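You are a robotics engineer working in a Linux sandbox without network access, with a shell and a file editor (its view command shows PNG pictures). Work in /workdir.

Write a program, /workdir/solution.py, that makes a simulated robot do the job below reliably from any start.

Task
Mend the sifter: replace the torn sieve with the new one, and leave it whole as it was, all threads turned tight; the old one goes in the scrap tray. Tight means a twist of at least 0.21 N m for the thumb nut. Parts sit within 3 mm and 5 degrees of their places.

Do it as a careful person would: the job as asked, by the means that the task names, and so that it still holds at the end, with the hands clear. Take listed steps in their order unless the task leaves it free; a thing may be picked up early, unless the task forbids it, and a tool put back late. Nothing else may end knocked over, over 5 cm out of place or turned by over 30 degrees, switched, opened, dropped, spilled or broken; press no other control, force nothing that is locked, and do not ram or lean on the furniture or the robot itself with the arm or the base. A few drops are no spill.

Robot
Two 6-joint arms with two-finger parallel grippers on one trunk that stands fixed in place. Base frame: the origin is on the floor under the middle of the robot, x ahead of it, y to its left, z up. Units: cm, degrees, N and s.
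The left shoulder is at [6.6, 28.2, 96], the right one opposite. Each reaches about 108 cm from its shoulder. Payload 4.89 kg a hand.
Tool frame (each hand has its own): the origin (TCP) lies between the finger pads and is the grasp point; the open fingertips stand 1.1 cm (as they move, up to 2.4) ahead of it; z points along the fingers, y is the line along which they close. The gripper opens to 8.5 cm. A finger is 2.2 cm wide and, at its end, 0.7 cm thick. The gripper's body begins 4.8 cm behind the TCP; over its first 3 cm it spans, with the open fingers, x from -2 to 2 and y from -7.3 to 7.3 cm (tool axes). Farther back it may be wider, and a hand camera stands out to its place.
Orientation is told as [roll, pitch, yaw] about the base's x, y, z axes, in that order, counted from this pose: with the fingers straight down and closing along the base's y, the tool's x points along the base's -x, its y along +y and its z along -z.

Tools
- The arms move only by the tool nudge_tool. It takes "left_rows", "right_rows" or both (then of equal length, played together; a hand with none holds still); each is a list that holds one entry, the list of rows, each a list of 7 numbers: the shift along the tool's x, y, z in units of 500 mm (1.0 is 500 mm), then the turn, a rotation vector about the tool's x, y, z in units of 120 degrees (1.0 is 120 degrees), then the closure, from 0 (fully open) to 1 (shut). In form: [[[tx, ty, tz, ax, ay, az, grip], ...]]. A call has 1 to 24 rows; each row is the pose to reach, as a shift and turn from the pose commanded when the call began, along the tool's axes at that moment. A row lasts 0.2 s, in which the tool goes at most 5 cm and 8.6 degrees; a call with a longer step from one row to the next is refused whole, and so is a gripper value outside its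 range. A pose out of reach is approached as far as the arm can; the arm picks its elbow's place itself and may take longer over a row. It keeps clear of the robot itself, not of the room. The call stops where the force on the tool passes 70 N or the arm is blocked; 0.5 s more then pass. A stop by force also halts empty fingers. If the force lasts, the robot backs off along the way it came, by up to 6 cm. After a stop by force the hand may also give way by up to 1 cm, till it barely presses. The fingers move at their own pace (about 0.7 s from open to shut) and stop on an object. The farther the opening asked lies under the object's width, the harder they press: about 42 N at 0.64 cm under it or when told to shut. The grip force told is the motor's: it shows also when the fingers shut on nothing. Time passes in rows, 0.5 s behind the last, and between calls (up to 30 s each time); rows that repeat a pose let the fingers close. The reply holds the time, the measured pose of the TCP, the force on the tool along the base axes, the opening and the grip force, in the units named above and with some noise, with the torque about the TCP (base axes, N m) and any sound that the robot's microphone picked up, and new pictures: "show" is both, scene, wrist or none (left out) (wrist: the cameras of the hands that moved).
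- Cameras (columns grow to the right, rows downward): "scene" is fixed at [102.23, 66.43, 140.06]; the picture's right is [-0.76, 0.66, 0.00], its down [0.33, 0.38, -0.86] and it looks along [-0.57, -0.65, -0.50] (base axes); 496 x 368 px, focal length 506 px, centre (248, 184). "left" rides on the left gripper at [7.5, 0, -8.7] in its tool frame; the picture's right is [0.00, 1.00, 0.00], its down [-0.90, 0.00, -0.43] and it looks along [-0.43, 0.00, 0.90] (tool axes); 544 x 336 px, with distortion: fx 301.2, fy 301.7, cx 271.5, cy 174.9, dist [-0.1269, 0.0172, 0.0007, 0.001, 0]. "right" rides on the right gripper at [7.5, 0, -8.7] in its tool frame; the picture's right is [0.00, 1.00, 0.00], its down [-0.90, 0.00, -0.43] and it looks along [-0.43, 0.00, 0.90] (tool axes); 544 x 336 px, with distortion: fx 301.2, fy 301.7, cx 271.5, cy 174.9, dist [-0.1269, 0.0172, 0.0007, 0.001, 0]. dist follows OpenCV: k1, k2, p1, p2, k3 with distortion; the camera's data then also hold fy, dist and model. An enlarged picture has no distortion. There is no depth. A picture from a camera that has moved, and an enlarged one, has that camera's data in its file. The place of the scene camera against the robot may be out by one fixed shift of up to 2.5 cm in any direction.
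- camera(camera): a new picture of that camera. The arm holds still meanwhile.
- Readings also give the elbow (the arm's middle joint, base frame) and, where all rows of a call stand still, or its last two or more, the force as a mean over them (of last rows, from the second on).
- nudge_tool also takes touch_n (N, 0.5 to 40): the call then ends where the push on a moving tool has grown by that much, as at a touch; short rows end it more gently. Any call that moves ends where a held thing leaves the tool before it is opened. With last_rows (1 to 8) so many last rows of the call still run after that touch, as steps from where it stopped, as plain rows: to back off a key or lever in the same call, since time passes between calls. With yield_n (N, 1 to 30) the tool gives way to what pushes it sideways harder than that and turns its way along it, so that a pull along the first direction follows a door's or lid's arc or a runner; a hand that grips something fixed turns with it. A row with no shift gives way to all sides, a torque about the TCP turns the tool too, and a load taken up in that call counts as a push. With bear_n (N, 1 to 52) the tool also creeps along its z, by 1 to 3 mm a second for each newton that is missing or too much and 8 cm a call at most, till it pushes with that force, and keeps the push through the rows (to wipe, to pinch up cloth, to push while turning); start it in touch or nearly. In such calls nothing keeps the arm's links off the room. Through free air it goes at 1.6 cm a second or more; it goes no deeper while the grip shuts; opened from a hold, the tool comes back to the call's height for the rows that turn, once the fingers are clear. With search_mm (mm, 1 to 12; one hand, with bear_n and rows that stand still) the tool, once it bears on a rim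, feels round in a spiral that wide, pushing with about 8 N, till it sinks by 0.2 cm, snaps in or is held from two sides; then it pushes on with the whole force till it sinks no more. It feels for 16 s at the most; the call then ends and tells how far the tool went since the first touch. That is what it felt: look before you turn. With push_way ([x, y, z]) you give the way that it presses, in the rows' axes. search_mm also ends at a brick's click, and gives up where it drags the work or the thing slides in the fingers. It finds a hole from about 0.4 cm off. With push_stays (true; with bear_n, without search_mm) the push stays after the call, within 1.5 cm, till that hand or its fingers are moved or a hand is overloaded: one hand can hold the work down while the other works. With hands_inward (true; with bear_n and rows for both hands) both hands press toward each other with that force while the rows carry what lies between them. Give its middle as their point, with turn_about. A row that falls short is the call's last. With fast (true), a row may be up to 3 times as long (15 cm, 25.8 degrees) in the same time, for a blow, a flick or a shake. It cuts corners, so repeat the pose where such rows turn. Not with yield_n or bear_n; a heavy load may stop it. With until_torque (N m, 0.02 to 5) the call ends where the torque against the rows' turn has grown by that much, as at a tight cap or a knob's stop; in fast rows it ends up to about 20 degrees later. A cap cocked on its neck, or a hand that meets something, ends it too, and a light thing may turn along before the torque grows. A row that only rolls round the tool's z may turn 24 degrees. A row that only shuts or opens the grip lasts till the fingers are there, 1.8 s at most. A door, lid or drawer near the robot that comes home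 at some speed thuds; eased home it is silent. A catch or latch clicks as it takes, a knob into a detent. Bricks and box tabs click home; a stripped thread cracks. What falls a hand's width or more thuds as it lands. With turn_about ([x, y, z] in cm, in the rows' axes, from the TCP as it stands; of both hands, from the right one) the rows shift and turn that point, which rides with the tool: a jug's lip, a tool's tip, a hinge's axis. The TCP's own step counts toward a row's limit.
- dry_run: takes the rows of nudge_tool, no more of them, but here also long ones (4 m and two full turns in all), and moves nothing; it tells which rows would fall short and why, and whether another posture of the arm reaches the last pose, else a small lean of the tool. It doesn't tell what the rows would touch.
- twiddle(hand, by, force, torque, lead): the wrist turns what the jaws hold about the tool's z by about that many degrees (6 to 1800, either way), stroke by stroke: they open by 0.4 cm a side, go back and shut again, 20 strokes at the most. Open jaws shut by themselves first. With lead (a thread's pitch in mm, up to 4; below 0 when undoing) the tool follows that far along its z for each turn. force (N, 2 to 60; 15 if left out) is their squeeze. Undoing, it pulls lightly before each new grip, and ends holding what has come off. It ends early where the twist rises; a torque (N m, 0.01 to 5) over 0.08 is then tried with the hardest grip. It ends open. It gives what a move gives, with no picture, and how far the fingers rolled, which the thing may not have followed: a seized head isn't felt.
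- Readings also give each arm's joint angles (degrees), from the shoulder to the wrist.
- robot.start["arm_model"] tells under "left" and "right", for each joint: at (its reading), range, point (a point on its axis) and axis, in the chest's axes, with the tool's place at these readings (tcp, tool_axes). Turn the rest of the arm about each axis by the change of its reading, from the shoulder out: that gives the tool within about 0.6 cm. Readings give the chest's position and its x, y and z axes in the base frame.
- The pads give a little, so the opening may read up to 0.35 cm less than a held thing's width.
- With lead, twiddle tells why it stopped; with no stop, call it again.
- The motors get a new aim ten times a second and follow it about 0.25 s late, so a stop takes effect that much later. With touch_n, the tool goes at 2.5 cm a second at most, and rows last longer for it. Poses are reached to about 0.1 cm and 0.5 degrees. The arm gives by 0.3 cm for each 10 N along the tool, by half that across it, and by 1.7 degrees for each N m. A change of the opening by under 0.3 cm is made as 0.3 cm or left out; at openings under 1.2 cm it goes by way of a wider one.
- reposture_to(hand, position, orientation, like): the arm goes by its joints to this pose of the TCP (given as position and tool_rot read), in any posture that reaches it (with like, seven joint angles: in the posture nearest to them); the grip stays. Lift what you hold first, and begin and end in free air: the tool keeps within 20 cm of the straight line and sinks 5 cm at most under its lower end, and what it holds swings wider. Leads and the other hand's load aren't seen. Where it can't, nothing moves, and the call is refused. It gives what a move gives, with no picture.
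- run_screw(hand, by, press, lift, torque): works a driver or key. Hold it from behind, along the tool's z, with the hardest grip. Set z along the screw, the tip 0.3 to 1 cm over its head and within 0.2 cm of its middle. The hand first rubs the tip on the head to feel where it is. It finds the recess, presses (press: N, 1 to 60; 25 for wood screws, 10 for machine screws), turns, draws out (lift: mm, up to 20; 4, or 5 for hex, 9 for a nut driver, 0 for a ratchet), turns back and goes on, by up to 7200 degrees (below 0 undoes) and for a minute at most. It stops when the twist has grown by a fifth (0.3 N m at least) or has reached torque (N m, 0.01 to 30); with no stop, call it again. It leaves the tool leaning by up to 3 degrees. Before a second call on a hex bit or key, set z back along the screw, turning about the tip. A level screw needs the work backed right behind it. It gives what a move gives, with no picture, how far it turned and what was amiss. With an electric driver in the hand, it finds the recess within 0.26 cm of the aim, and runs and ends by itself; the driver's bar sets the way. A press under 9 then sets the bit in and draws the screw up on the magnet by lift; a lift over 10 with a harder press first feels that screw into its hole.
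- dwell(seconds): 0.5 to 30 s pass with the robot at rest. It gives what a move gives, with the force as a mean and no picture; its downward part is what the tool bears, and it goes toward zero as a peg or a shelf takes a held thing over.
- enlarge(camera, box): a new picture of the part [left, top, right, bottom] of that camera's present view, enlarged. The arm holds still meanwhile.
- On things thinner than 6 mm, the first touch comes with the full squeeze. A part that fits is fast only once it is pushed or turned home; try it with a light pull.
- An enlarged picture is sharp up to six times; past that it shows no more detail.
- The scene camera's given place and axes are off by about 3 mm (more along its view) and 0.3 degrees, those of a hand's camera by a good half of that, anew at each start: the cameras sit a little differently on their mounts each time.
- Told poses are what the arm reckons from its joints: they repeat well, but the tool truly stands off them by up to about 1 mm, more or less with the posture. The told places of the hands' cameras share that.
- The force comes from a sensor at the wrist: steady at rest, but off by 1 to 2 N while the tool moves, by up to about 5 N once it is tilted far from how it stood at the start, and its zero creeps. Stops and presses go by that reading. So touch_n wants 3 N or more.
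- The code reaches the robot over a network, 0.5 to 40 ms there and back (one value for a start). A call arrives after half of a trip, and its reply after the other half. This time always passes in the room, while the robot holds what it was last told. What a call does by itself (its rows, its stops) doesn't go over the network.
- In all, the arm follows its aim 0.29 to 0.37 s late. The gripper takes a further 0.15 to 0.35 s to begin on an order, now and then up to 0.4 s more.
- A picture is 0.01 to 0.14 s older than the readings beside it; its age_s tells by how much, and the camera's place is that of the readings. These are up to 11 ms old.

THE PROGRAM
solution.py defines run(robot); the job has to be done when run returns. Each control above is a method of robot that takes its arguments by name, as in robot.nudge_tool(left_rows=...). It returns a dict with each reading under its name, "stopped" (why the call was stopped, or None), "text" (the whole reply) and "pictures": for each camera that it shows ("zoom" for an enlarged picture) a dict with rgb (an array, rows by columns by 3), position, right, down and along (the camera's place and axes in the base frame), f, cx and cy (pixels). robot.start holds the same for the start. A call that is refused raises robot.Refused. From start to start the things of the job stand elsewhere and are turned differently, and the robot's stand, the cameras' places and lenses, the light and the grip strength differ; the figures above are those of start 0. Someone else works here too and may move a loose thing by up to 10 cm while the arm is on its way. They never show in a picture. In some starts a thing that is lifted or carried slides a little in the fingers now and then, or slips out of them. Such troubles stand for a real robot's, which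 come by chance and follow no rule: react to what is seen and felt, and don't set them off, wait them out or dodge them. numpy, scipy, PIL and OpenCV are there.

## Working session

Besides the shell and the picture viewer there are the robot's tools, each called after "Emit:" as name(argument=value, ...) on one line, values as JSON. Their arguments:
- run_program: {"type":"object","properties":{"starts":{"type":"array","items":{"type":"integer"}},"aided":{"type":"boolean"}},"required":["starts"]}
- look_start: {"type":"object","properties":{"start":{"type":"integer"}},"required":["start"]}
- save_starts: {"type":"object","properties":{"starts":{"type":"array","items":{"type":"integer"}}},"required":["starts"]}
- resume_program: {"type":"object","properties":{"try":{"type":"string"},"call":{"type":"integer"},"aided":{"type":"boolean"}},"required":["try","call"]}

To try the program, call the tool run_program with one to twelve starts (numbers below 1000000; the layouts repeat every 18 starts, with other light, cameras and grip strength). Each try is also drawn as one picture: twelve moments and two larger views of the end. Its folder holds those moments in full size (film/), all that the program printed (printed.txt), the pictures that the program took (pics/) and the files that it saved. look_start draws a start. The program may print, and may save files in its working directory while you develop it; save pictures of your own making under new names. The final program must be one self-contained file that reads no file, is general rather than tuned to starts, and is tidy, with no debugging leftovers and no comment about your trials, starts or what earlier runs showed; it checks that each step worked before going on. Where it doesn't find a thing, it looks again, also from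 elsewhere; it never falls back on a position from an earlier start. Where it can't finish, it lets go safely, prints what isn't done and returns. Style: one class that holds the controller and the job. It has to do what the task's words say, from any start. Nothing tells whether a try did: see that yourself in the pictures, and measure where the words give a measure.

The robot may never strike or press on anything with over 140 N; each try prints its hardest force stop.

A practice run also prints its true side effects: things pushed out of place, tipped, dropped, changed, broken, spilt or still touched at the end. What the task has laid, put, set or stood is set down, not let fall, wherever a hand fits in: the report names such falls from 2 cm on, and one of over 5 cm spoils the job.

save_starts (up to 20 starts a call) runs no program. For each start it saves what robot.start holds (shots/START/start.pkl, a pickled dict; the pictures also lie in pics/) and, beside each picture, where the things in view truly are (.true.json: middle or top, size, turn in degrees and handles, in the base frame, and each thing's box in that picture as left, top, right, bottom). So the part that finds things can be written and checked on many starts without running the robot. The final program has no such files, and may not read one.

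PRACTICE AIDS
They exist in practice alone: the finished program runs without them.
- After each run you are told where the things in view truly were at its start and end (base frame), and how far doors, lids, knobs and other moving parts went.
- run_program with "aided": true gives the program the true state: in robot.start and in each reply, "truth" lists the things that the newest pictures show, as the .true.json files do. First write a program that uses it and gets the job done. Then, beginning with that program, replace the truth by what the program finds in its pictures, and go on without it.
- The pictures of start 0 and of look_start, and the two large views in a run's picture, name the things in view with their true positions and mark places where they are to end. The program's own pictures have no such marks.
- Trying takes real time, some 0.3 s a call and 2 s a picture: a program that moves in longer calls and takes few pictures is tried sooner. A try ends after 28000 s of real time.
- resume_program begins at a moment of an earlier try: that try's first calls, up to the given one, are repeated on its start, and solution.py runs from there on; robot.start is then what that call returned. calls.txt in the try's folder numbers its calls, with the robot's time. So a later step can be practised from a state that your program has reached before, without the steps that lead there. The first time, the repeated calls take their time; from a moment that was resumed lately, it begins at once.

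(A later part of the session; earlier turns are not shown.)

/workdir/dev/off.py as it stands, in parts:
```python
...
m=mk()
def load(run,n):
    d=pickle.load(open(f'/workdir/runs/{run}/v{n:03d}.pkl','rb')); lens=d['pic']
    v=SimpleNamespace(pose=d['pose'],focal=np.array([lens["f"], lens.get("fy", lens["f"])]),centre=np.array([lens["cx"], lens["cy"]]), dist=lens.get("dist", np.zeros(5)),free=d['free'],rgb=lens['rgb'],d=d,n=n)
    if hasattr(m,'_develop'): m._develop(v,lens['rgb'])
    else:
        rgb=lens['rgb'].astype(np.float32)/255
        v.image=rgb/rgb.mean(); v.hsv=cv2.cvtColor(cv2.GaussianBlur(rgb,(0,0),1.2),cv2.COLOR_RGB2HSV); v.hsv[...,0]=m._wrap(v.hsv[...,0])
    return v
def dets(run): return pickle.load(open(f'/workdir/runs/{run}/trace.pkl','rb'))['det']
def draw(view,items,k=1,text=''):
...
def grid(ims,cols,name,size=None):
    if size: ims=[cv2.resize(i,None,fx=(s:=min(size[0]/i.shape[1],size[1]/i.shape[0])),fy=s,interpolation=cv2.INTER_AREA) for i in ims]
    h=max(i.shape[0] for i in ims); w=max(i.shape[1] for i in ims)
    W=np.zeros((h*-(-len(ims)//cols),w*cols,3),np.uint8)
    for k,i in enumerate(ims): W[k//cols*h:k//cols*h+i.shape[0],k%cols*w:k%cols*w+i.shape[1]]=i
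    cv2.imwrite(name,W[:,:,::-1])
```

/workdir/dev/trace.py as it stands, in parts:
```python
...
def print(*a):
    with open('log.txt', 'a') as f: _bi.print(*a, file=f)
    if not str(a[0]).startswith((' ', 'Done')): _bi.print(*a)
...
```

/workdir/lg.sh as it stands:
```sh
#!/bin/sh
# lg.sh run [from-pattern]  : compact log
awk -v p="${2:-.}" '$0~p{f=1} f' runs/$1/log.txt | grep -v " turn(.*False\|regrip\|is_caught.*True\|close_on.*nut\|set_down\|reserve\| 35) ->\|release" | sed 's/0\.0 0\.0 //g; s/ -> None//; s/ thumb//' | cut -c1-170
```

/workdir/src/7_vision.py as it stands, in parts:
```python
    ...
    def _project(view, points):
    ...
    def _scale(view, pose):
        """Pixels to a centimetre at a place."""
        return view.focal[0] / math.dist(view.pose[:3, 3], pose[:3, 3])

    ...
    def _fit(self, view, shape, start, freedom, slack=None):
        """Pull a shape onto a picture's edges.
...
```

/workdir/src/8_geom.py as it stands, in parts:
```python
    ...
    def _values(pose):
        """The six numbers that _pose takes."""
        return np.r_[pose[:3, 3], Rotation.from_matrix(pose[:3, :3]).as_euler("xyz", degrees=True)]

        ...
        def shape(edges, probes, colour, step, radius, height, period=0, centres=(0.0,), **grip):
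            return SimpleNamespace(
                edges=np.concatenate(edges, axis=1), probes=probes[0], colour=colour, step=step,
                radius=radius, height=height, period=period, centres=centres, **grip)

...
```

```bash
cd /workdir && ./lg.sh 014_start103 "Done: take off the upper" | head -90
```

```text
Done: take off the upper sieve
   437.9 c232 detect(view29 torn sieve <69.70 -1.18 88.10|-79.7> 1.50) -> ((<70.17 -0.94 88.10|-79.7>,1.00)) 
   444.6 c235 detect(view30 torn sieve <70.17 -0.94 88.10|-79.7> 1.00) -> ((<69.64 -0.81 88.10|-79.7>,0.90)) 
   447.1 c237 detect(view31 torn sieve <70.17 -0.94 88.10|-79.7> 1.00) -> ((<69.92 -0.44 88.10|-79.7>,0.91)) 
   450.3 c239 detect(view32 torn sieve <70.17 -0.94 88.10|-79.7> 1.00) -> ((<70.16 -0.46 88.10|-79.7>,0.99)) 
   454.4 c241 detect(view33 torn sieve <70.17 -0.94 88.10|-79.7> 1.00) -> ((<70.37 -1.06 88.10|-79.7>,1.00)) 
   457.5 c243 detect(view34 torn sieve <70.17 -0.94 88.10|-79.7> 1.00) -> ((<70.15 -1.19 88.10|-79.7>,1.00)) 
   460.1 c245 detect(view35 torn sieve <70.17 -0.94 88.10|-79.7> 1.00) -> ((<69.75 -1.17 88.10|-79.7>,0.99)) 
   460.1 c245 calibrate(torn sieve) [-0.044 -0.367  0.639  0.182  0.174  0.031]
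   462.8 c247 detect(view36 torn sieve <70.17 -0.94 88.10|-79.7> 1.50) -> ((<69.92 -0.92 88.10|-79.7>,1.00)) 
   469.6 c249 lower(<65.15 -1.79 88.65|-79.7>) -> 0.05 <65.18 -1.79 88.70|-0.2 -0.1 -79.4> F[0.5, -0.1, 0.4] T0.0 w2.50/0
   471.2 c250 close_on(torn sieve 0.00) <65.15 -1.84 88.70|-0.2 -0.1 -79.5> F[0.4, -1.2, 0.7] T-0.07 w0.45/35
   476.5 c253 lift() <65.10 -1.87 102.15|0.0 -0.1 -79.4> F[0.9, 0.1, -1.3] T0.01 w0.38/35
   481.1 c255 detect(view37 tray <89.93 -15.98 79.00|-45.2> 1.50) -> ((<90.34 -15.36 79.00|-44.9>,1.00)) 
   484.4 GAUGE torn sieve <0.05 -0.14 0.11|0.4 0.4 -0.0> q0.80/0.80 w0.38
   490.8 c260 lower(<91.52 -19.92 80.78|-0.4 -0.4 15.1> 0.80 1.20) -> 0.09 <91.51 -19.91 80.87|-0.1 -0.3 15.3> F[1.1, -0.1, 0.9] T-0.01 w0.38/35
   494.5 c264 detect(view39 torn sieve <90.34 -15.36 80.30|15.1> 1.50) -> ((<90.36 -15.19 80.30|15.1>,0.88)) 
   494.5 c264 confirm(torn sieve <90.34 -15.36 80.30|15.1> 1.50) 
Done: put the torn sieve in the tray
   499.7 c266 detect(view40 sieve <54.25 24.95 79.90|0.0> 1.50) -> ((<54.51 25.31 79.90|0.0>,0.87)) 
   503.1 c268 lower(<54.51 20.46 80.45|0.0>) -> 0.01 <54.50 20.43 80.46|-0.3 0.2 0.1> F[0.2, 0.0, 0.7] T0.01 w2.50/0
   504.7 c269 close_on(new sieve 0.00) <54.50 20.42 80.46|-0.2 0.1 0.1> F[0.5, -0.3, 0.8] T0.01 w0.45/34
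   509.2 c272 lift() <54.45 20.54 86.88|-0.4 0.2 0.1> F[1.5, 0.1, -0.7] T0.0 w0.45/35
   515.5 c275 detect(view41 sieve <69.70 -1.18 84.90|-79.7> 1.50) -> ((<69.94 -0.90 84.90|-79.7>,0.92)) 
   517.2 c277 detect(view42 bare rod <68.26 6.69 96.00|-79.7> 1.00) -> ((<68.34 6.93 96.00|-79.7>,0.93)) 
   519.8 c279 detect(view43 bare rod <71.13 -9.05 96.00|-79.7> 1.00) -> ((<71.24 -8.82 96.00|-79.7>,0.82)) 
   519.8 c279 set_stand(<69.79 -0.95 0.00|-79.6>) 
   522.0 c281 detect(view44 sieve <69.79 -0.95 84.90|-79.6> 1.50) -> ((<69.94 -0.89 84.90|-79.6>,0.93)) 
   524.0 GAUGE new sieve <-0.09 -0.03 -0.42|-0.2 -0.2 0.0> q0.95/0.95 w0.45
   534.9 c286 lower(<65.21 -1.86 89.06|0.2 0.2 -79.6> 1.50 1.20) -> -0.05 <65.13 -1.86 89.01|0.3 -0.1 -79.6> F[0.3, -0.8, 1.5] T-0.02 w0.45/34
   539.1 c290 detect(view46 sieve <69.94 -0.89 88.10|-79.6> 1.50) -> ((<69.90 -0.89 88.10|-79.6>,0.97)) 
   539.1 c290 confirm(new sieve <69.94 -0.89 88.10|-79.6> 0.30) 
Done: put on the new sieve
   546.8 c293 detect(view47 sieve <74.05 36.01 79.80|-39.8> 1.50) -> ((<74.08 36.00 79.80|-39.8>,0.88)) 
   550.2 c295 lower(<77.18 39.72 80.35|-39.8>) -> 0.06 <77.18 39.75 80.41|-0.2 -0.1 -39.9> F[0.3, 0.0, 0.7] T0.04 w2.50/0
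   551.8 c296 close_on(upper sieve 0.00) <77.16 39.74 80.42|0.2 -0.4 -39.4> F[0.1, 0.1, 1.0] T0.06 w0.38/35
   555.9 c299 lift() <77.30 39.74 85.47|0.0 -0.1 -39.4> F[0.2, -0.3, -1.4] T0.03 w0.38/35
   562.6 c302 detect(view48 sieve <69.90 -0.89 88.10|-79.6> 1.50) -> ((<69.79 -1.08 88.10|-79.6>,0.96)) 
   564.7 GAUGE upper sieve <0.01 0.01 -0.06|0.1 0.4 -0.0> q0.88/0.88 w0.38
   574.6 c307 lower(<74.55 -0.19 91.91|-0.1 -0.4 -79.6> 1.50 1.20) -> -0.08 <74.57 -0.20 91.83|-0.3 -0.2 -79.7> F[0.2, 0.2, 0.9] T0.05 w0.38/34
   578.6 c311 detect(view50 sieve <69.79 -1.08 91.30|-79.6> 1.50) -> ((<69.83 -1.02 91.30|-79.6>,0.85)) 
   578.6 c311 confirm(upper sieve <69.79 -1.08 91.30|-79.6> 0.30) 
Done: put on the upper sieve
   582.2 c313 detect(view51 lid <44.02 16.00 78.80|-80.4> 1.50) -> ((<44.00 16.00 78.80|-80.4>,0.88)) 
   586.0 c315 lower(<44.00 16.00 79.80|-80.4>) -> 0.02 <44.05 16.01 79.82|-0.1 0.0 -80.2> F[0.2, 0.0, 0.3] T0.05 w4.80/0
   587.6 c316 close_on(lid 2.50) <44.04 16.01 79.82|-80.2> F[0.1, -0.1, 0.4] T0.05 w3.01/25
   591.7 c319 lift() <44.01 16.02 84.99|-0.1 0.0 -80.2> F[0.4, -0.4, -1.5] T0.03 w3.01/24
   598.2 c322 detect(view52 sieve <69.83 -1.02 91.30|-79.6> 1.50) -> ((<69.77 -1.14 91.30|-79.6>,0.87)) 
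   600.5 GAUGE lid <-0.04 -0.01 0.03|0.2 -0.8 0.0> q0.77/0.77 w3.01
   609.1 c327 lower(<69.79 -1.19 94.67|-0.2 0.8 -79.6> 1.50 1.20) -> -0.12 <69.78 -1.14 94.55|-0.3 0.6 -79.3> F[1.0, 0.2, 0.1] T0.05 w3.01/24
   613.1 c331 detect(view54 lid <69.77 -1.14 93.70|-79.6> 1.50) -> ((<69.71 -1.03 93.70|-79.6>,0.84)) 
   613.1 c331 confirm(lid <69.77 -1.14 93.70|-79.6> 0.30) 
Done: put on the lid
   616.6 c333 detect(view55 bar <73.00 25.01 77.54|165.1> 1.50) -> ((<72.94 25.09 77.54|165.2>,1.00),(<72.03 25.33 77.54|165.2>,0.64),(<73.88 24.84 77.54|165.1>,0.60)) 
   620.8 c335 lower(<72.94 25.09 78.84|-14.8>) -> 0.03 <72.98 25.10 78.87|0.0 -0.2 -14.8> F[-0.2, -0.5, 0.0] T0.05 w4.61/0
   622.2 c336 close_on(clamp bar 2.15) <72.97 25.10 78.88|-0.2 0.2 -14.8> F[-0.1, -0.4, 1.2] T0.04 w2.59/22
   626.6 c339 lift() <72.92 25.09 86.19|-0.2 0.2 -14.8> F[0.0, -0.2, -0.8] T0.03 w2.59/23
   633.8 c342 detect(view56 bare rod <68.34 6.92 96.00|-79.6> 1.00) -> ((<68.23 6.66 96.00|-79.6>,0.85)) 
   636.5 c344 detect(view57 bare rod <71.24 -8.82 96.00|-79.6> 1.00) -> ((<71.14 -9.00 96.00|-79.6>,0.85)) 
   636.5 c344 set_stand(<69.68 -1.17 0.00|-79.5>) 
   638.6 GAUGE clamp bar <-0.09 -0.02 -0.30|0.2 1.0 -0.2> q0.93/0.93 w2.59
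   648.4 c350 lower(<69.72 -1.22 96.70|0.2 1.0 100.7> 3.10 1.20) -> -0.07 <69.72 -1.26 96.63|0.1 1.0 100.9> F[0.2, 0.3, 1.2] T-0.04 w2.59/22
   652.0 c354 detect(view59 bar <69.68 -1.17 95.10|-79.5> 1.50) -> ((<69.65 -1.22 95.10|-79.4>,0.87),(<69.85 -2.24 95.10|-79.5>,0.61),(<69.46 -0.20 95.10|-79.4>,0.58)) 
   652.0 c354 confirm(clamp bar <69.68 -1.17 95.10|-79.5> 0.30) 
Done: put on the clamp bar
   655.0 c356 detect(view60 nut <53.99 8.99 77.68|140.0> 1.50) -> ((<54.01 9.04 77.68|140.0>,0.99)) 
   662.0 c358 lower(<54.01 9.04 78.88|140.0>) -> -0.03 <54.02 9.05 78.85|-0.3 0.2 140.0> F[0.4, 0.0, 0.5] T0.03 w4.64/0
   668.5 c362 lift() <54.12 9.01 90.60|-0.3 0.2 140.0> F[0.1, 0.0, 0.1] T0.06 w2.94/17
   673.0 c365 detect(view61 rod in bar <68.22 6.70 96.00|-79.5> 1.00) -> ((<68.24 6.72 96.00|-79.5>,0.83)) 
   675.9 GAUGE first nut <-0.06 0.06 0.04|0.1 -1.5 0.0> q1.00/1.00 w2.94
   680.8 c371 lower(<68.20 6.82 98.63|-0.1 1.5 141.1> 0.80 1.20) -> 0.12 <68.20 6.78 98.75|-0.4 1.4 141.0> F[0.0, -0.4, 0.7] T0.06 w2.94/17
   782.1 c419 turn(first nut <0.00 0.00 1.20|0.0> -320.00 7) -> True <68.30 6.98 97.93|0.0 -0.2 35.1> F[0.4, 0.8, 0.3] T-0.06 w2.91/17
   792.8 c425 turn(first nut <0.00 0.00 1.20|0.0> -44 2) -> True <68.41 6.92 97.96|-0.0 0.4 82.5> F[-0.7, -0.1, 1.0] T-0.12 w2.91/38
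   796.6 c429 detect(view63 nut <68.24 6.72 96.70|141.1> 1.50) -> ((<68.35 7.07 96.70|141.1>,0.99)) 
   798.2 c431 detect(view64 nut <68.24 6.72 96.70|141.1> 1.50) -> ((<68.35 7.06 96.70|141.1>,0.94)) 
Trying again to screw the first nut tight: the first nut is not seen in its place
   807.4 c434 detect(view65 nut <68.35 7.06 96.70|-178.9> 1.50) -> ((<68.37 7.06 96.70|-178.9>,0.97)) 
   810.8 c436 lower(<68.37 7.06 97.90|-178.9>) -> -0.01 <68.40 7.02 97.89|-0.1 0.0 -178.9> F[0.4, -0.4, 0.2] T0.05 w4.61/0
   917.5 c491 is_caught([ 0.34 -0.32  0.25]) -> False <68.38 7.06 99.14|0.2 0.1 141.6> F[0.0, -0.1, -0.5] T0.02 w2.94/18
   920.1 c493 lift() <68.37 7.09 100.56|0.2 0.1 141.6> F[0.1, -0.1, -0.7] T0.01 w2.94/18
   922.9 GAUGE first nut <-0.03 0.04 0.12|0.2 -1.2 0.0> q1.00/1.00 w2.94
   932.2 c498 lower(<53.99 8.06 78.68|-0.2 1.2 140.0> 0.80 1.20) -> 0.11 <53.99 8.04 78.79|-0.3 1.1 139.7> F[0.5, -0.3, 0.7] T0.04 w2.94/17
   938.1 c503 detect(view67 nut <54.00 7.98 77.71|139.7> 1.50) -> ((<53.97 8.03 77.71|139.7>,1.00)) 
   945.4 c505 lower(<53.97 8.03 78.91|139.7>) -> -0.12 <53.95 8.02 78.79|0.2 0.1 139.7> F[0.1, 0.0, 0.2] T0.04 w4.61/0
   952.2 c509 lift() <53.91 8.03 90.75|0.2 0.1 139.7> F[0.5, -0.3, -0.5] T0.04 w2.94/18
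   956.7 c512 detect(view68 rod in bar <68.22 6.70 96.00|-79.5> 1.00) -> ((<68.36 7.08 96.00|-79.5>,0.92)) 
   959.6 GAUGE first nut <-0.09 0.04 0.01|0.3 -1.2 0.0> q1.00/1.00 w2.94
   964.9 c518 lower(<68.29 7.18 98.67|-0.3 1.2 141.1> 0.80 1.20) -> 0.11 <68.32 7.16 98.78|-0.4 1.2 141.2> F[0.0, 0.0, 0.8] T0.06 w2.94/18
  1068.2 c568 turn(first nut <0.00 0.00 1.20|0.0> -320.00 7) -> True <68.54 7.38 98.03|0.1 0.1 39.3> F[1.0, -0.2, 0.3] T-0.05 w2.88/17
  1080.3 c575 turn(first nut <0.00 0.00 1.20|0.0> -44 2) -> True <68.57 7.37 97.93|0.2 0.0 83.8> F[0.9, -0.3, 0.1] T-0.21 w2.88/38
```

```bash
cd /workdir && awk '/c371 lower/,/c429 det/' runs/014_start103/log.txt | sed 's/first nut //; s/<0.00 0.00 1.20|0.0 0.0 0.0>//; s/left\[.*\] \(.*\) -> None/\1/' | grep -v "close_on\|turn(.*3[12][0-9].[0-9]*) -> False.*w4" | cut -c1-130; python - <<'EOF'
import pickle
T=pickle.load(open('runs/014_start103/trace.pkl','rb'))['truth']
last=None
for c,t,tr in T:
    s=[(x['centre'][:2],x['yaw'],x['tilt']) for x in tr if x['name']=='sifter stand']
    if s and s!=last: print(c,s); last=s
EOF
./lg.sh 014_start100 "Done: put on the clamp" | grep -v "lift\|lower" | head -70
```

```text
   680.8 c371 lower(<68.20 6.82 98.63|-0.1 1.5 141.1> 0.80 1.20) -> 0.12 <68.20 6.78 98.75|-0.4 1.4 141.0> F[0.0, -0.4, 0.7] T0.06
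   680.8 c371 set_down(<68.24 6.72 97.48|0.0 0.0 141.1>) -> 0.12 <68.20 6.78 98.75|-0.4 1.4 141.0> F[0.0, -0.4, 0.7] T0.06 w2.94/1
   690.1 c373 turn(<0.09 -0.06 1.16|-0.1 1.5 -0.0> -320.00 14) -> False <68.17 6.80 98.63|-0.4 1.7 -178.8> F[0.9, 0.3, -0.4] T0.07
   691.5 c374 is_caught([ 0.55 -0.35 -0.04]) -> True <68.17 6.80 98.63|-0.4 1.7 -178.8> F[0.3, 0.0, -5.4] T0.03 w2.91/17
   702.0 c380 regrip(141.14 2.60) <68.26 6.73 98.61|-0.2 -0.1 141.1> F[-0.2, 0.7, 0.0] T0.07 w2.94/18
   705.4 c381 turn( -320.00 23) -> False <68.37 6.86 98.50|-0.2 0.3 -179.3> F[1.4, 2.5, 0.1] T0.06 w2.94/17
   714.5 c386 regrip(141.14 2.60) <68.28 6.85 98.42|-0.4 0.2 141.1> F[0.5, 0.1, -0.3] T0.05 w3.01/18
   717.9 c387 turn( -320.00 23) -> False <68.30 6.86 98.31|0.0 0.1 -178.8> F[0.2, -0.3, 0.0] T0.06 w3.01/18
   727.0 c392 regrip(141.14 2.60) <68.29 6.88 98.33|-0.1 0.2 140.8> F[0.3, -0.2, -0.3] T0.02 w2.91/18
   731.2 c393 turn( -320.00 23) -> False <68.28 6.88 98.22|0.1 0.2 -178.9> F[-0.4, 0.1, -0.1] T0.07 w2.91/17
   740.2 c398 regrip(141.14 2.60) <68.32 6.82 98.23|-0.3 0.2 140.7> F[0.3, 0.1, 0.6] T0.04 w2.94/17
   744.9 c399 turn( -320.00 23) -> False <68.38 6.93 98.14|-0.1 0.3 -179.2> F[1.6, 2.7, -0.1] T0.06 w2.94/16
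   755.0 c405 regrip(141.14 2.60) <68.38 6.87 98.08|0.2 0.3 141.1> F[0.9, 0.5, 0.2] T0.04 w3.01/18
   758.8 c406 turn( -320.00 23) -> False <68.42 7.01 97.95|0.0 0.4 -179.1> F[1.2, 2.9, 0.3] T0.08 w3.01/18
   768.7 c412 regrip(141.14 2.60) <68.45 6.88 98.03|-0.1 0.2 140.8> F[0.2, 0.0, 2.9] T0.0 w2.91/18
   770.7 c413 turn( -112.13 23) -> False <68.35 6.93 98.04|0.1 0.1 28.9> F[-4.0, -0.1, 3.4] T0.09 w2.91/17
   774.2 c415 turn( 112.34) -> False <68.46 6.88 97.92|0.2 0.1 141.5> F[0.3, -0.2, 0.2] T0.05 w4.16/0
   778.2 c418 regrip(141.14 2.60) <68.44 6.94 97.97|0.0 -0.3 140.9> F[-0.1, -0.5, 0.1] T0.07 w2.94/18
   782.1 c419 turn( -320.00 7) -> True <68.30 6.98 97.93|0.0 -0.2 35.1> F[0.4, 0.8, 0.3] T-0.06 w2.91/17
   784.7 c421 turn( 59.70) -> False <68.30 6.97 97.94|-0.0 -0.2 95.3> F[0.1, -0.4, 0.2] T0.05 w4.16/0
   789.0 c424 regrip(95.10 0.00) <68.44 6.92 97.96|-0.1 0.4 95.1> F[-0.5, -0.4, 0.3] T0.05 w2.91/38
   792.8 c425 turn( -44 2) -> True <68.41 6.92 97.96|-0.0 0.4 82.5> F[-0.7, -0.1, 1.0] T-0.12 w2.91/38
   796.6 c428 release() -> None <68.41 6.91 100.21|-0.1 0.4 83.0> F[0.4, 0.1, -0.3] T0.05 w4.19/0
   796.6 c429 detect(view63 nut <68.24 6.72 96.70|0.0 0.0 141.1> 1.50) -> ((<68.35 7.07 96.70|0.0 0.0 141.1>,0.99)) 
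1 [([69.8, -0.8], -80.0, 0)]
51 [([69.8, -0.7], -79.0, 0)]
53 [([69.8, -0.8], -79.0, 0)]
54 [([69.8, -0.7], -79.0, 0)]
119 [([69.8, -0.8], -79.0, 0)]
136 [([69.8, -0.9], -80.0, 0)]
138 [([69.8, -0.9], -79.0, 0)]
144 [([69.8, -1.0], -80.0, 0)]
145 [([69.8, -1.0], -79.0, 0)]
146 [([69.9, -1.1], -79.0, 0)]
153 [([69.8, -1.1], -80.0, 0)]
155 [([69.7, -1.1], -80.0, 0)]
156 [([69.8, -1.1], -80.0, 0)]
371 [([69.7, -1.1], -79.0, 0)]
372 [([69.8, -1.0], -80.0, 0)]
373 [([69.7, -1.0], -79.0, 0)]
381 [([69.8, -1.0], -80.0, 0)]
397 [([69.7, -1.0], -80.0, 0)]
399 [([69.8, -0.9], -80.0, 0)]
403 [([69.7, -0.9], -80.0, 0)]
406 [([69.7, -0.8], -80.0, 0)]
413 [([69.8, -0.8], -80.0, 1)]
414 [([69.7, -0.8], -80.0, 0)]
419 [([69.8, -0.8], -80.0, 0)]
485 [([69.8, -0.7], -80.0, 0)]
526 [([69.7, -0.7], -80.0, 0)]
528 [([69.8, -0.7], -80.0, 0)]
529 [([69.8, -0.6], -80.0, 0)]
548 [([69.8, -0.6], -81.0, 0)]
552 [([69.8, -0.5], -80.0, 0)]
561 [([69.9, -0.5], -81.0, 0)]
565 [([69.8, -0.5], -81.0, 0)]
572 [([69.9, -0.5], -81.0, 0)]
666 [([69.8, -0.4], -81.0, 0)]
668 [([69.8, -0.4], -80.0, 0)]
671 [([69.8, -0.4], -81.0, 0)]
674 [([69.8, -0.4], -80.0, 0)]
682 [([69.8, -0.4], -81.0, 0)]
683 [([69.8, -0.4], -80.0, 0)]
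688 [([69.9, -0.4], -81.0, 0)]
692 [([69.8, -0.4], -81.0, 0)]
695 [([69.9, -0.3], -81.0, 0)]
748 [([69.8, -0.3], -81.0, 0)]
778 [([69.8, -0.4], -81.0, 0)]
790 [([69.9, -0.4], -81.0, 0)]
Done: put on the clamp bar
   631.4 c326 detect(view48 nut <78.02 35.96 77.69|159.8> 1.50) -> ((<78.01 35.95 77.69|159.8>,1.00)) 
   650.8 c335 detect(view49 rod in bar <60.17 20.04 96.00|-5.0> 1.00) -> ((<60.18 20.01 96.00|-5.0>,0.90)) 
   653.8 GAUGE first nut <-0.02 -0.03 -0.08|-0.1 -1.0 -0.0> q0.95/0.95 w2.96
   766.2 c391 turn(first nut <0.00 0.00 1.20|0.0> -320.00 7) -> True <59.63 19.71 97.93|0.3 0.1 69.2> F[-3.7, 1.1, -0.4] T-0.04 w2.96/21
   781.0 c398 turn(first nut <0.00 0.00 1.20|0.0> -44 2) -> True <59.80 19.73 97.86|-0.4 -0.2 94.8> F[-1.6, 0.1, -0.3] T-0.14 w2.96/35
   784.7 c402 detect(view51 nut <60.18 20.01 96.70|151.1> 1.50) -> ((<59.81 20.16 96.70|151.1>,0.99)) 
   786.4 c404 detect(view52 nut <60.18 20.01 96.70|151.1> 1.50) -> ((<59.81 20.18 96.70|151.1>,0.96)) 
Trying again to screw the first nut tight: the first nut is not seen in its place
   795.9 c407 detect(view53 nut <59.81 20.18 96.70|-168.9> 1.50) -> ((<59.82 20.15 96.70|-168.9>,0.91)) 
   909.3 c464 is_caught([-0.57 -0.1  -0.49]) -> False <59.77 20.35 99.12|-0.2 0.2 151.4> F[-0.4, 0.2, -1.0] T0.03 w2.89/20
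   915.7 GAUGE first nut <0.07 -0.07 0.07|-0.0 -1.1 -0.0> q0.96/0.96 w2.89
   931.5 c476 detect(view55 nut <78.05 36.03 77.62|159.7> 1.50) -> ((<78.01 36.00 77.62|159.7>,0.99)) 
   951.1 c485 detect(view56 rod in bar <60.17 20.04 96.00|-5.0> 1.00) -> ((<59.66 20.43 96.00|-5.0>,0.90)) 
   954.1 GAUGE first nut <-0.05 -0.03 0.01|-0.5 -0.7 -0.0> q0.95/0.95 w2.91
  1064.7 c541 turn(first nut <0.00 0.00 1.20|0.0> -320.00 7) -> True <59.23 20.17 97.95|-0.1 0.3 41.6> F[-3.7, 1.6, 0.0] T-0.08 w2.99/20
  1076.7 c548 turn(first nut <0.00 0.00 1.20|0.0> -44 2) -> True <59.33 20.01 97.98|-0.2 -0.1 86.7> F[-2.3, 0.8, 1.2] T-0.22 w2.99/35
  1080.7 c552 detect(view58 nut <59.66 20.43 96.70|151.1> 1.50) -> ((<59.38 20.31 96.70|151.1>,1.00)) 
  1082.3 c554 detect(view59 nut <59.66 20.43 96.70|151.1> 1.50) -> ((<59.38 20.29 96.70|151.1>,0.97)) 
Trying again to screw the first nut tight: the first nut is not seen in its place
  1091.5 c557 detect(view60 nut <59.38 20.29 96.70|-168.9> 1.50) -> ((<59.38 20.32 96.70|-168.9>,0.96)) 
  1196.8 c610 is_caught([-0.32  0.38  0.24]) -> False <59.41 20.28 99.09|0.2 -0.1 151.3> F[-0.4, 0.3, 0.1] T0.0 w2.89/21
  1203.2 GAUGE first nut <-0.04 -0.05 0.06|-0.0 -1.0 -0.0> q0.98/0.98 w2.89
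  1219.0 c622 detect(view62 nut <78.06 35.93 77.62|159.7> 1.50) -> ((<78.01 35.95 77.62|159.7>,0.97)) 
  1238.4 c631 detect(view63 rod in bar <60.17 20.04 96.00|-5.0> 1.00) -> ((<59.38 20.36 96.00|-5.0>,0.94)) 
  1241.4 GAUGE first nut <-0.05 -0.03 -0.02|-0.3 -1.0 -0.0> q0.98/0.98 w2.89
  1356.8 c688 turn(first nut <0.00 0.00 1.20|0.0> -320.00 7) -> True <58.83 20.07 97.94|0.3 0.4 38.5> F[-4.4, 0.9, -0.1] T-0.08 w2.99/20
  1369.9 c695 turn(first nut <0.00 0.00 1.20|0.0> -44 2) -> True <58.96 19.98 97.90|0.2 -0.2 82.2> F[-2.4, 1.3, 1.0] T-0.23 w2.96/35
  1373.9 c699 detect(view65 nut <59.38 20.36 96.70|151.1> 1.50) -> ((<59.00 20.25 96.70|151.1>,0.99)) 
  1375.5 c701 detect(view66 nut <59.38 20.36 96.70|151.1> 1.50) -> ((<59.02 20.27 96.70|151.1>,0.99)) 
Trying again to screw the first nut tight: the first nut is not seen in its place
  1384.6 c704 detect(view67 nut <59.02 20.27 96.70|-168.9> 1.50) -> ((<59.01 20.25 96.70|-168.9>,0.96)) 
  1491.6 c757 is_caught([-0.75  0.47  0.04]) -> False <59.00 20.28 99.08|0.0 0.1 151.6> F[-0.5, 0.4, -0.8] T0.01 w2.89/20
  1498.0 GAUGE first nut <-0.01 -0.04 0.03|0.0 -1.0 -0.0> q0.98/0.98 w2.89
  1513.9 c769 detect(view69 nut <77.97 35.97 77.66|159.8> 1.50) -> ((<77.94 35.98 77.66|159.8>,0.99)) 
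  1533.1 c778 detect(view70 rod in bar <60.17 20.04 96.00|-5.0> 1.00) -> () 
  1542.4 c781 detect(view71 rod in bar <60.17 20.04 96.00|-5.0> 1.00) -> () 
  1543.9 c783 detect(view72 rod in bar <60.17 20.04 96.00|-5.0> 1.00) -> () 
  1547.7 c785 detect(view73 rod in bar <60.17 20.04 96.00|-5.0> 1.00) -> () 
  1550.1 c787 detect(view74 rod in bar <68.14 19.35 96.00|-5.0> 20) -> ((<58.94 20.26 96.00|-5.0>,0.87),(<73.88 26.91 96.00|-5.0>,0.75),(<74.67 18.56 96.00|-5.0>,0.73)) 
  1550.1 c787 detect(view74 rod in bar <68.14 19.35 96.00|-5.0> 20) -> ((<58.94 20.26 96.00|-5.0>,0.87),(<73.88 26.91 96.00|-5.0>,0.75),(<74.67 18.56 96.00|-5.0>,0.73)) 
  1550.1 c787 set_stand(<66.41 23.58 0.00|24.0>) 
  1553.1 c789 detect(view75 rod in bar <59.10 20.33 96.00|24.0> 1.00) -> ((<58.92 20.34 96.00|24.0>,0.88)) 
  1555.7 c791 detect(view76 rod in bar <73.72 26.84 96.00|24.0> 1.00) -> () 
  1559.5 c793 detect(view77 rod in bar <73.72 26.84 96.00|24.0> 1.00) -> () 
  1563.2 c795 detect(view78 rod in bar <66.41 23.58 96.00|24.0> 20) -> ((<74.81 18.63 96.00|24.0>,0.89),(<59.63 20.32 96.00|24.0>,0.77)) 
  1563.2 c795 detect(view78 rod in bar <66.41 23.58 96.00|24.0> 20) -> ((<74.81 18.63 96.00|24.0>,0.89),(<59.63 20.32 96.00|24.0>,0.77)) 
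  1566.7 c797 detect(view79 rod in bar <59.10 20.33 96.00|24.0> 1.00) -> ((<58.93 20.32 96.00|24.0>,0.94)) 
  1569.3 c799 detect(view80 rod in bar <73.72 26.84 96.00|24.0> 1.00) -> () 
  1578.5 c802 detect(view81 rod in bar <73.72 26.84 96.00|24.0> 1.00) -> () 
  1582.3 c804 detect(view82 rod in bar <66.41 23.58 96.00|24.0> 20) -> ((<58.91 20.40 96.00|24.0>,0.94),(<73.90 30.17 96.00|24.0>,0.79),(<81.50 24.36 96.00|24.0>,0.56)) 
  1582.3 c804 detect(view82 rod in bar <66.41 23.58 96.00|24.0> 20) -> ((<58.91 20.40 96.00|24.0>,0.94),(<73.90 30.17 96.00|24.0>,0.79),(<81.50 24.36 96.00|24.0>,0.56)) 
  1585.3 c806 detect(view83 rod in bar <59.10 20.33 96.00|24.0> 1.00) -> ((<58.91 20.32 96.00|24.0>,0.88)) 
  1587.9 c808 detect(view84 rod in bar <73.72 26.84 96.00|24.0> 1.00) -> () 
  1591.9 c810 detect(view85 rod in bar <73.72 26.84 96.00|24.0> 1.00) -> () 
  1595.6 c812 detect(view86 rod in bar <66.41 23.58 96.00|24.0> 20) -> ((<74.80 18.60 96.00|24.0>,0.85),(<59.61 20.30 96.00|24.0>,0.77)) 
  1595.6 c812 detect(view86 rod in bar <66.41 23.58 96.00|24.0> 20) -> ((<74.80 18.60 96.00|24.0>,0.85),(<59.61 20.30 96.00|24.0>,0.77)) 
Trying again to screw the first nut tight: the rods of the stand are not in sight
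  1601.4 GAUGE first nut <-0.02 0.03 -0.07|0.1 -1.0 0.0> q0.91/0.91 w2.89
  1617.0 c822 detect(view88 nut <78.01 35.99 77.63|20.2> 1.50) -> ((<78.08 35.98 77.63|20.2>,0.96)) 
  1637.7 c831 detect(view89 rod in bar <59.10 20.33 96.00|24.0> 1.00) -> ((<58.94 20.35 96.00|24.0>,0.94)) 
  1640.7 GAUGE first nut <-0.15 -0.02 0.02|-0.2 -0.7 -0.0> q0.93/0.93 w2.89
  1754.6 c888 turn(first nut <0.00 0.00 1.20|0.0> -320.00 7) -> True <58.33 19.95 98.02|0.4 0.2 43.5> F[-2.9, 1.6, -0.3] T-0.03 w2.96/20
  1768.8 c895 turn(first nut <0.00 0.00 1.20|0.0> -44 2) -> True <58.44 19.88 98.00|0.1 0.0 75.4> F[-2.0, 1.5, 1.3] T-0.23 w2.91/35
  1772.8 c899 detect(view91 nut <58.94 20.35 96.70|151.2> 1.50) -> ((<58.55 20.21 96.70|151.2>,1.00)) 
  1774.4 c901 detect(view92 nut <58.94 20.35 96.70|151.2> 1.50) -> ((<58.55 20.19 96.70|151.2>,0.99)) 
Trying again to screw the first nut tight: the first nut is not seen in its place
  1783.3 c904 detect(view93 nut <58.55 20.19 96.70|-168.8> 1.50) -> ((<58.55 20.18 96.70|-168.8>,0.96)) 
  1888.1 c956 is_caught([-0.32  0.44 -0.32]) -> False <58.52 20.29 99.06|-0.1 0.0 151.1> F[-0.2, 0.8, -0.6] T0.0 w2.91/20
  1894.5 GAUGE first nut <-0.02 -0.05 0.07|-0.2 -1.1 -0.0> q0.98/0.98 w2.91
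```

```bash
cd /workdir && cat > dev/a4.py <<'EOF'
from off import *
ims=[]
for run in ('014_start100','014_start103'):
    k=0
    for f in sorted(glob.glob(f'runs/{run}/v*.pkl')):
        v=load(run,int(f[-7:-4])); d=v.d
        if d['held'] and 'nut' in d['held'] and v.free[v.free.shape[0]//2,v.free.shape[1]//2] and v.rgb.shape[1]!=544 or (d['held'] and 'nut' in d['held'] and m._scale(v,d['hand'])>80):
            p=d['hand']@np.linalg.inv(d['grip']); s=m.shapes['nut']
            px=m._project(v,p[:3,3])
            if not(0<px[0]<v.rgb.shape[1] and 0<px[1]<v.rgb.shape[0]) or k>=2: continue
            k+=1; ims.append(draw(v,[(s,p,1)],2,f'{v.n}'))
grid(ims,2,'pics/a1.png',(900,660))
EOF
python dev/a4.py
```

```text
Traceback (most recent call last):
  File "/workdir/dev/a4.py", line 12, in <module>
    grid(ims,2,'pics/a1.png',(900,660))
    ~~~~^^^^^^^^^^^^^^^^^^^^^^^^^^^^^^^
  File "/workdir/dev/off.py", line 29, in grid
    h=max(i.shape[0] for i in ims); w=max(i.shape[1] for i in ims)
ValueError: max() iterable argument is empty
```

View /workdir/pics/a1.png

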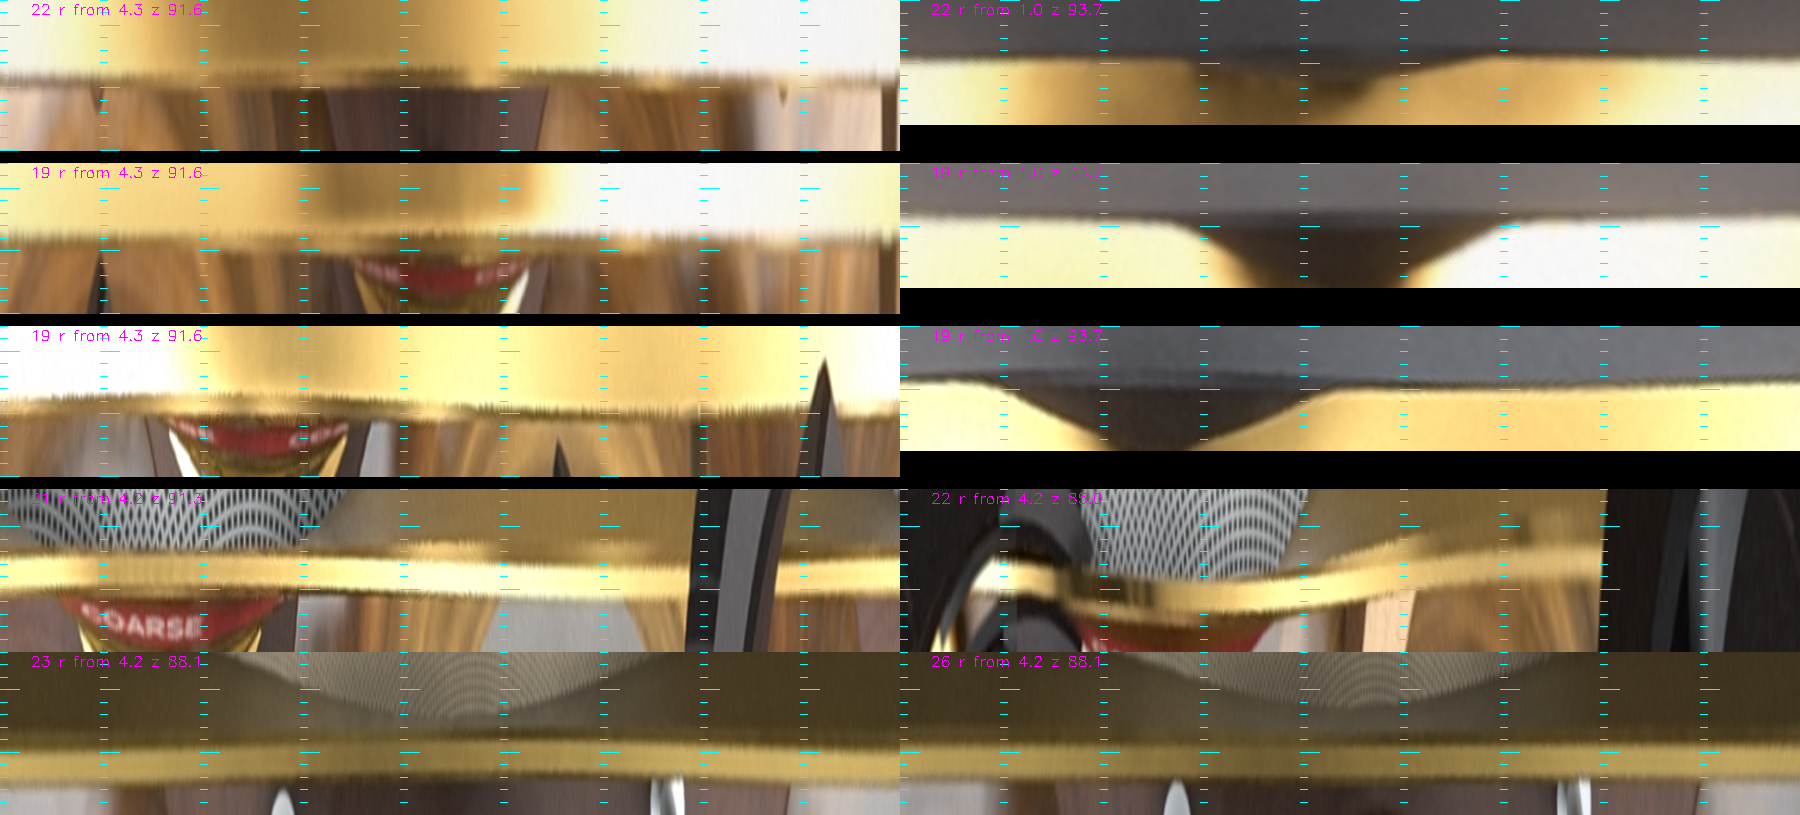

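```bash
cd /workdir && cat >> dev/off.py <<'EOF'
def gauges(run):
    used={d[0] for d in dets(run)}
    for f in sorted(glob.glob(f'/workdir/runs/{run}/v*.pkl')):
        n=int(f[-7:-4])
        if n not in used:
            v=load(run,n); d=v.d
            if d['held']: yield v,{'cla':'bar','lid':'lid','tor':'torn sieve','upp':'sieve','new':'sieve'}.get(d['held'][:3],'nut'),d['hand']@np.linalg.inv(d['grip'])
EOF
cat > dev/a4.py <<'EOF'
from off import *
import copy
ims=[]
R=m._ring
for run in ('014_start100','014_start103'):
    k=0
    for v,sh,p in gauges(run):
        if sh!='nut': continue
        out=[]
        for e in ([R(1.47),R(.41,0,24),R(1.47,-1.15,24,facing=1)],[R(1.46),R(.41,0,24),R(1.5,-1.15,24,facing=1)],[R(1.47),R(.41,0,24)],[R(1.47),R(.41,0,24),R(1.47,-1.2,24,facing=1)]):
            s=copy.copy(m.shapes['nut']); s.edges=np.concatenate(e,axis=1)
            f,q=m._fit(v,s,p,(0.3, 0.1, 0.3, 1.5, 4.0, 1.0)); d=m._values(np.linalg.inv(p)@f); out.append('%.2f %.2f p%.1f q%.2f'%(d[0],d[2],d[4],q))
        print(run[-3:],v.n,' | '.join(out))
        if k<1: ims.append(draw(v,[(m.shapes['nut'],m._fit(v,m.shapes['nut'],p,(0.3, 0.1, 0.3, 1.5, 4.0, 1.0))[0],1)],2,f'{v.n}'))
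        k+=1
grid(ims,2,'pics/a1.png',(800,660))
EOF
python dev/a4.py
```

```text
100 14 0.24 0.12 p-0.9 q1.00 | 0.27 0.08 p-1.9 q1.00 | 0.16 0.22 p0.1 q1.00 | 0.28 0.07 p-1.4 q1.00
100 20 -0.20 0.05 p-0.7 q0.98 | -0.16 -0.01 p-1.8 q0.98 | -0.28 0.14 p0.1 q1.00 | -0.17 0.01 p-1.1 q0.98
100 50 -0.02 -0.08 p-1.0 q0.95 | 0.03 -0.14 p-2.2 q0.95 | -0.11 0.04 p0.3 q0.94 | 0.02 -0.13 p-1.5 q0.95
100 54 0.07 0.07 p-1.1 q0.96 | 0.12 0.01 p-2.3 q0.96 | -0.04 0.21 p0.2 q0.98 | 0.12 0.01 p-1.7 q0.96
100 57 -0.05 0.01 p-0.7 q0.95 | 0.00 -0.07 p-1.9 q0.91 | -0.17 0.15 p0.5 q0.96 | -0.02 -0.04 p-1.1 q0.96
100 61 -0.04 0.06 p-1.0 q0.98 | 0.01 -0.01 p-2.2 q0.96 | -0.14 0.18 p0.1 q1.00 | 0.00 0.00 p-1.6 q0.96
100 64 -0.05 -0.02 p-1.0 q0.98 | 0.01 -0.10 p-2.3 q0.95 | -0.17 0.13 p0.3 q1.00 | -0.01 -0.07 p-1.4 q0.98
100 68 -0.01 0.03 p-1.0 q0.98 | 0.04 -0.02 p-2.0 q0.96 | -0.12 0.17 p0.3 q1.00 | 0.04 -0.03 p-1.6 q0.98
100 87 -0.02 -0.07 p-1.0 q0.91 | 0.04 -0.14 p-2.2 q0.90 | -0.12 0.07 p0.3 q0.94 | 0.03 -0.12 p-1.5 q0.90
100 90 -0.15 0.02 p-0.7 q0.93 | -0.09 -0.06 p-2.0 q0.95 | -0.26 0.15 p0.3 q0.96 | -0.11 -0.04 p-1.2 q0.95
100 94 -0.02 0.07 p-1.1 q0.98 | 0.04 0.00 p-2.4 q0.96 | -0.11 0.19 p0.1 q1.00 | 0.04 0.01 p-1.8 q0.98
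100 97 -0.06 -0.02 p-0.8 q0.95 | -0.01 -0.09 p-2.0 q0.93 | -0.17 0.12 p0.4 q0.91 | -0.01 -0.08 p-1.4 q0.95
100 113 0.05 -0.03 p-1.2 q0.93 | 0.09 -0.09 p-2.2 q0.93 | -0.10 0.16 p0.5 q0.96 | 0.08 -0.07 p-1.6 q0.93
103 14 -0.08 0.11 p-1.3 q1.00 | -0.03 0.05 p-2.5 q1.00 | -0.14 0.19 p-0.6 q1.00 | -0.04 0.06 p-1.8 q1.00
103 19 -0.08 0.10 p-1.7 q1.00 | -0.03 0.04 p-3.0 q0.98 | -0.17 0.22 p-0.5 q1.00 | -0.04 0.06 p-2.2 q1.00
103 62 -0.06 0.04 p-1.5 q1.00 | -0.02 -0.01 p-2.6 q0.98 | -0.14 0.15 p-0.5 q1.00 | -0.03 0.00 p-1.9 q1.00
103 66 -0.03 0.12 p-1.2 q1.00 | 0.02 0.05 p-2.4 q1.00 | -0.09 0.21 p-0.3 q1.00 | 0.01 0.07 p-1.7 q1.00
103 69 -0.09 0.01 p-1.2 q1.00 | -0.06 -0.05 p-2.3 q0.98 | -0.19 0.14 p0.0 q1.00 | -0.06 -0.04 p-1.7 q1.00
103 73 -0.04 0.15 p-1.2 q1.00 | -0.01 0.10 p-2.4 q1.00 | -0.10 0.23 p-0.5 q1.00 | -0.01 0.11 p-1.7 q1.00
103 76 -0.06 -0.06 p-0.8 q0.95 | -0.01 -0.14 p-2.1 q0.93 | -0.15 0.06 p0.3 q0.96 | -0.03 -0.11 p-1.3 q0.95
103 80 -0.05 0.03 p-1.2 q1.00 | -0.00 -0.04 p-2.5 q1.00 | -0.15 0.16 p0.0 q1.00 | -0.02 -0.02 p-1.7 q1.00
```

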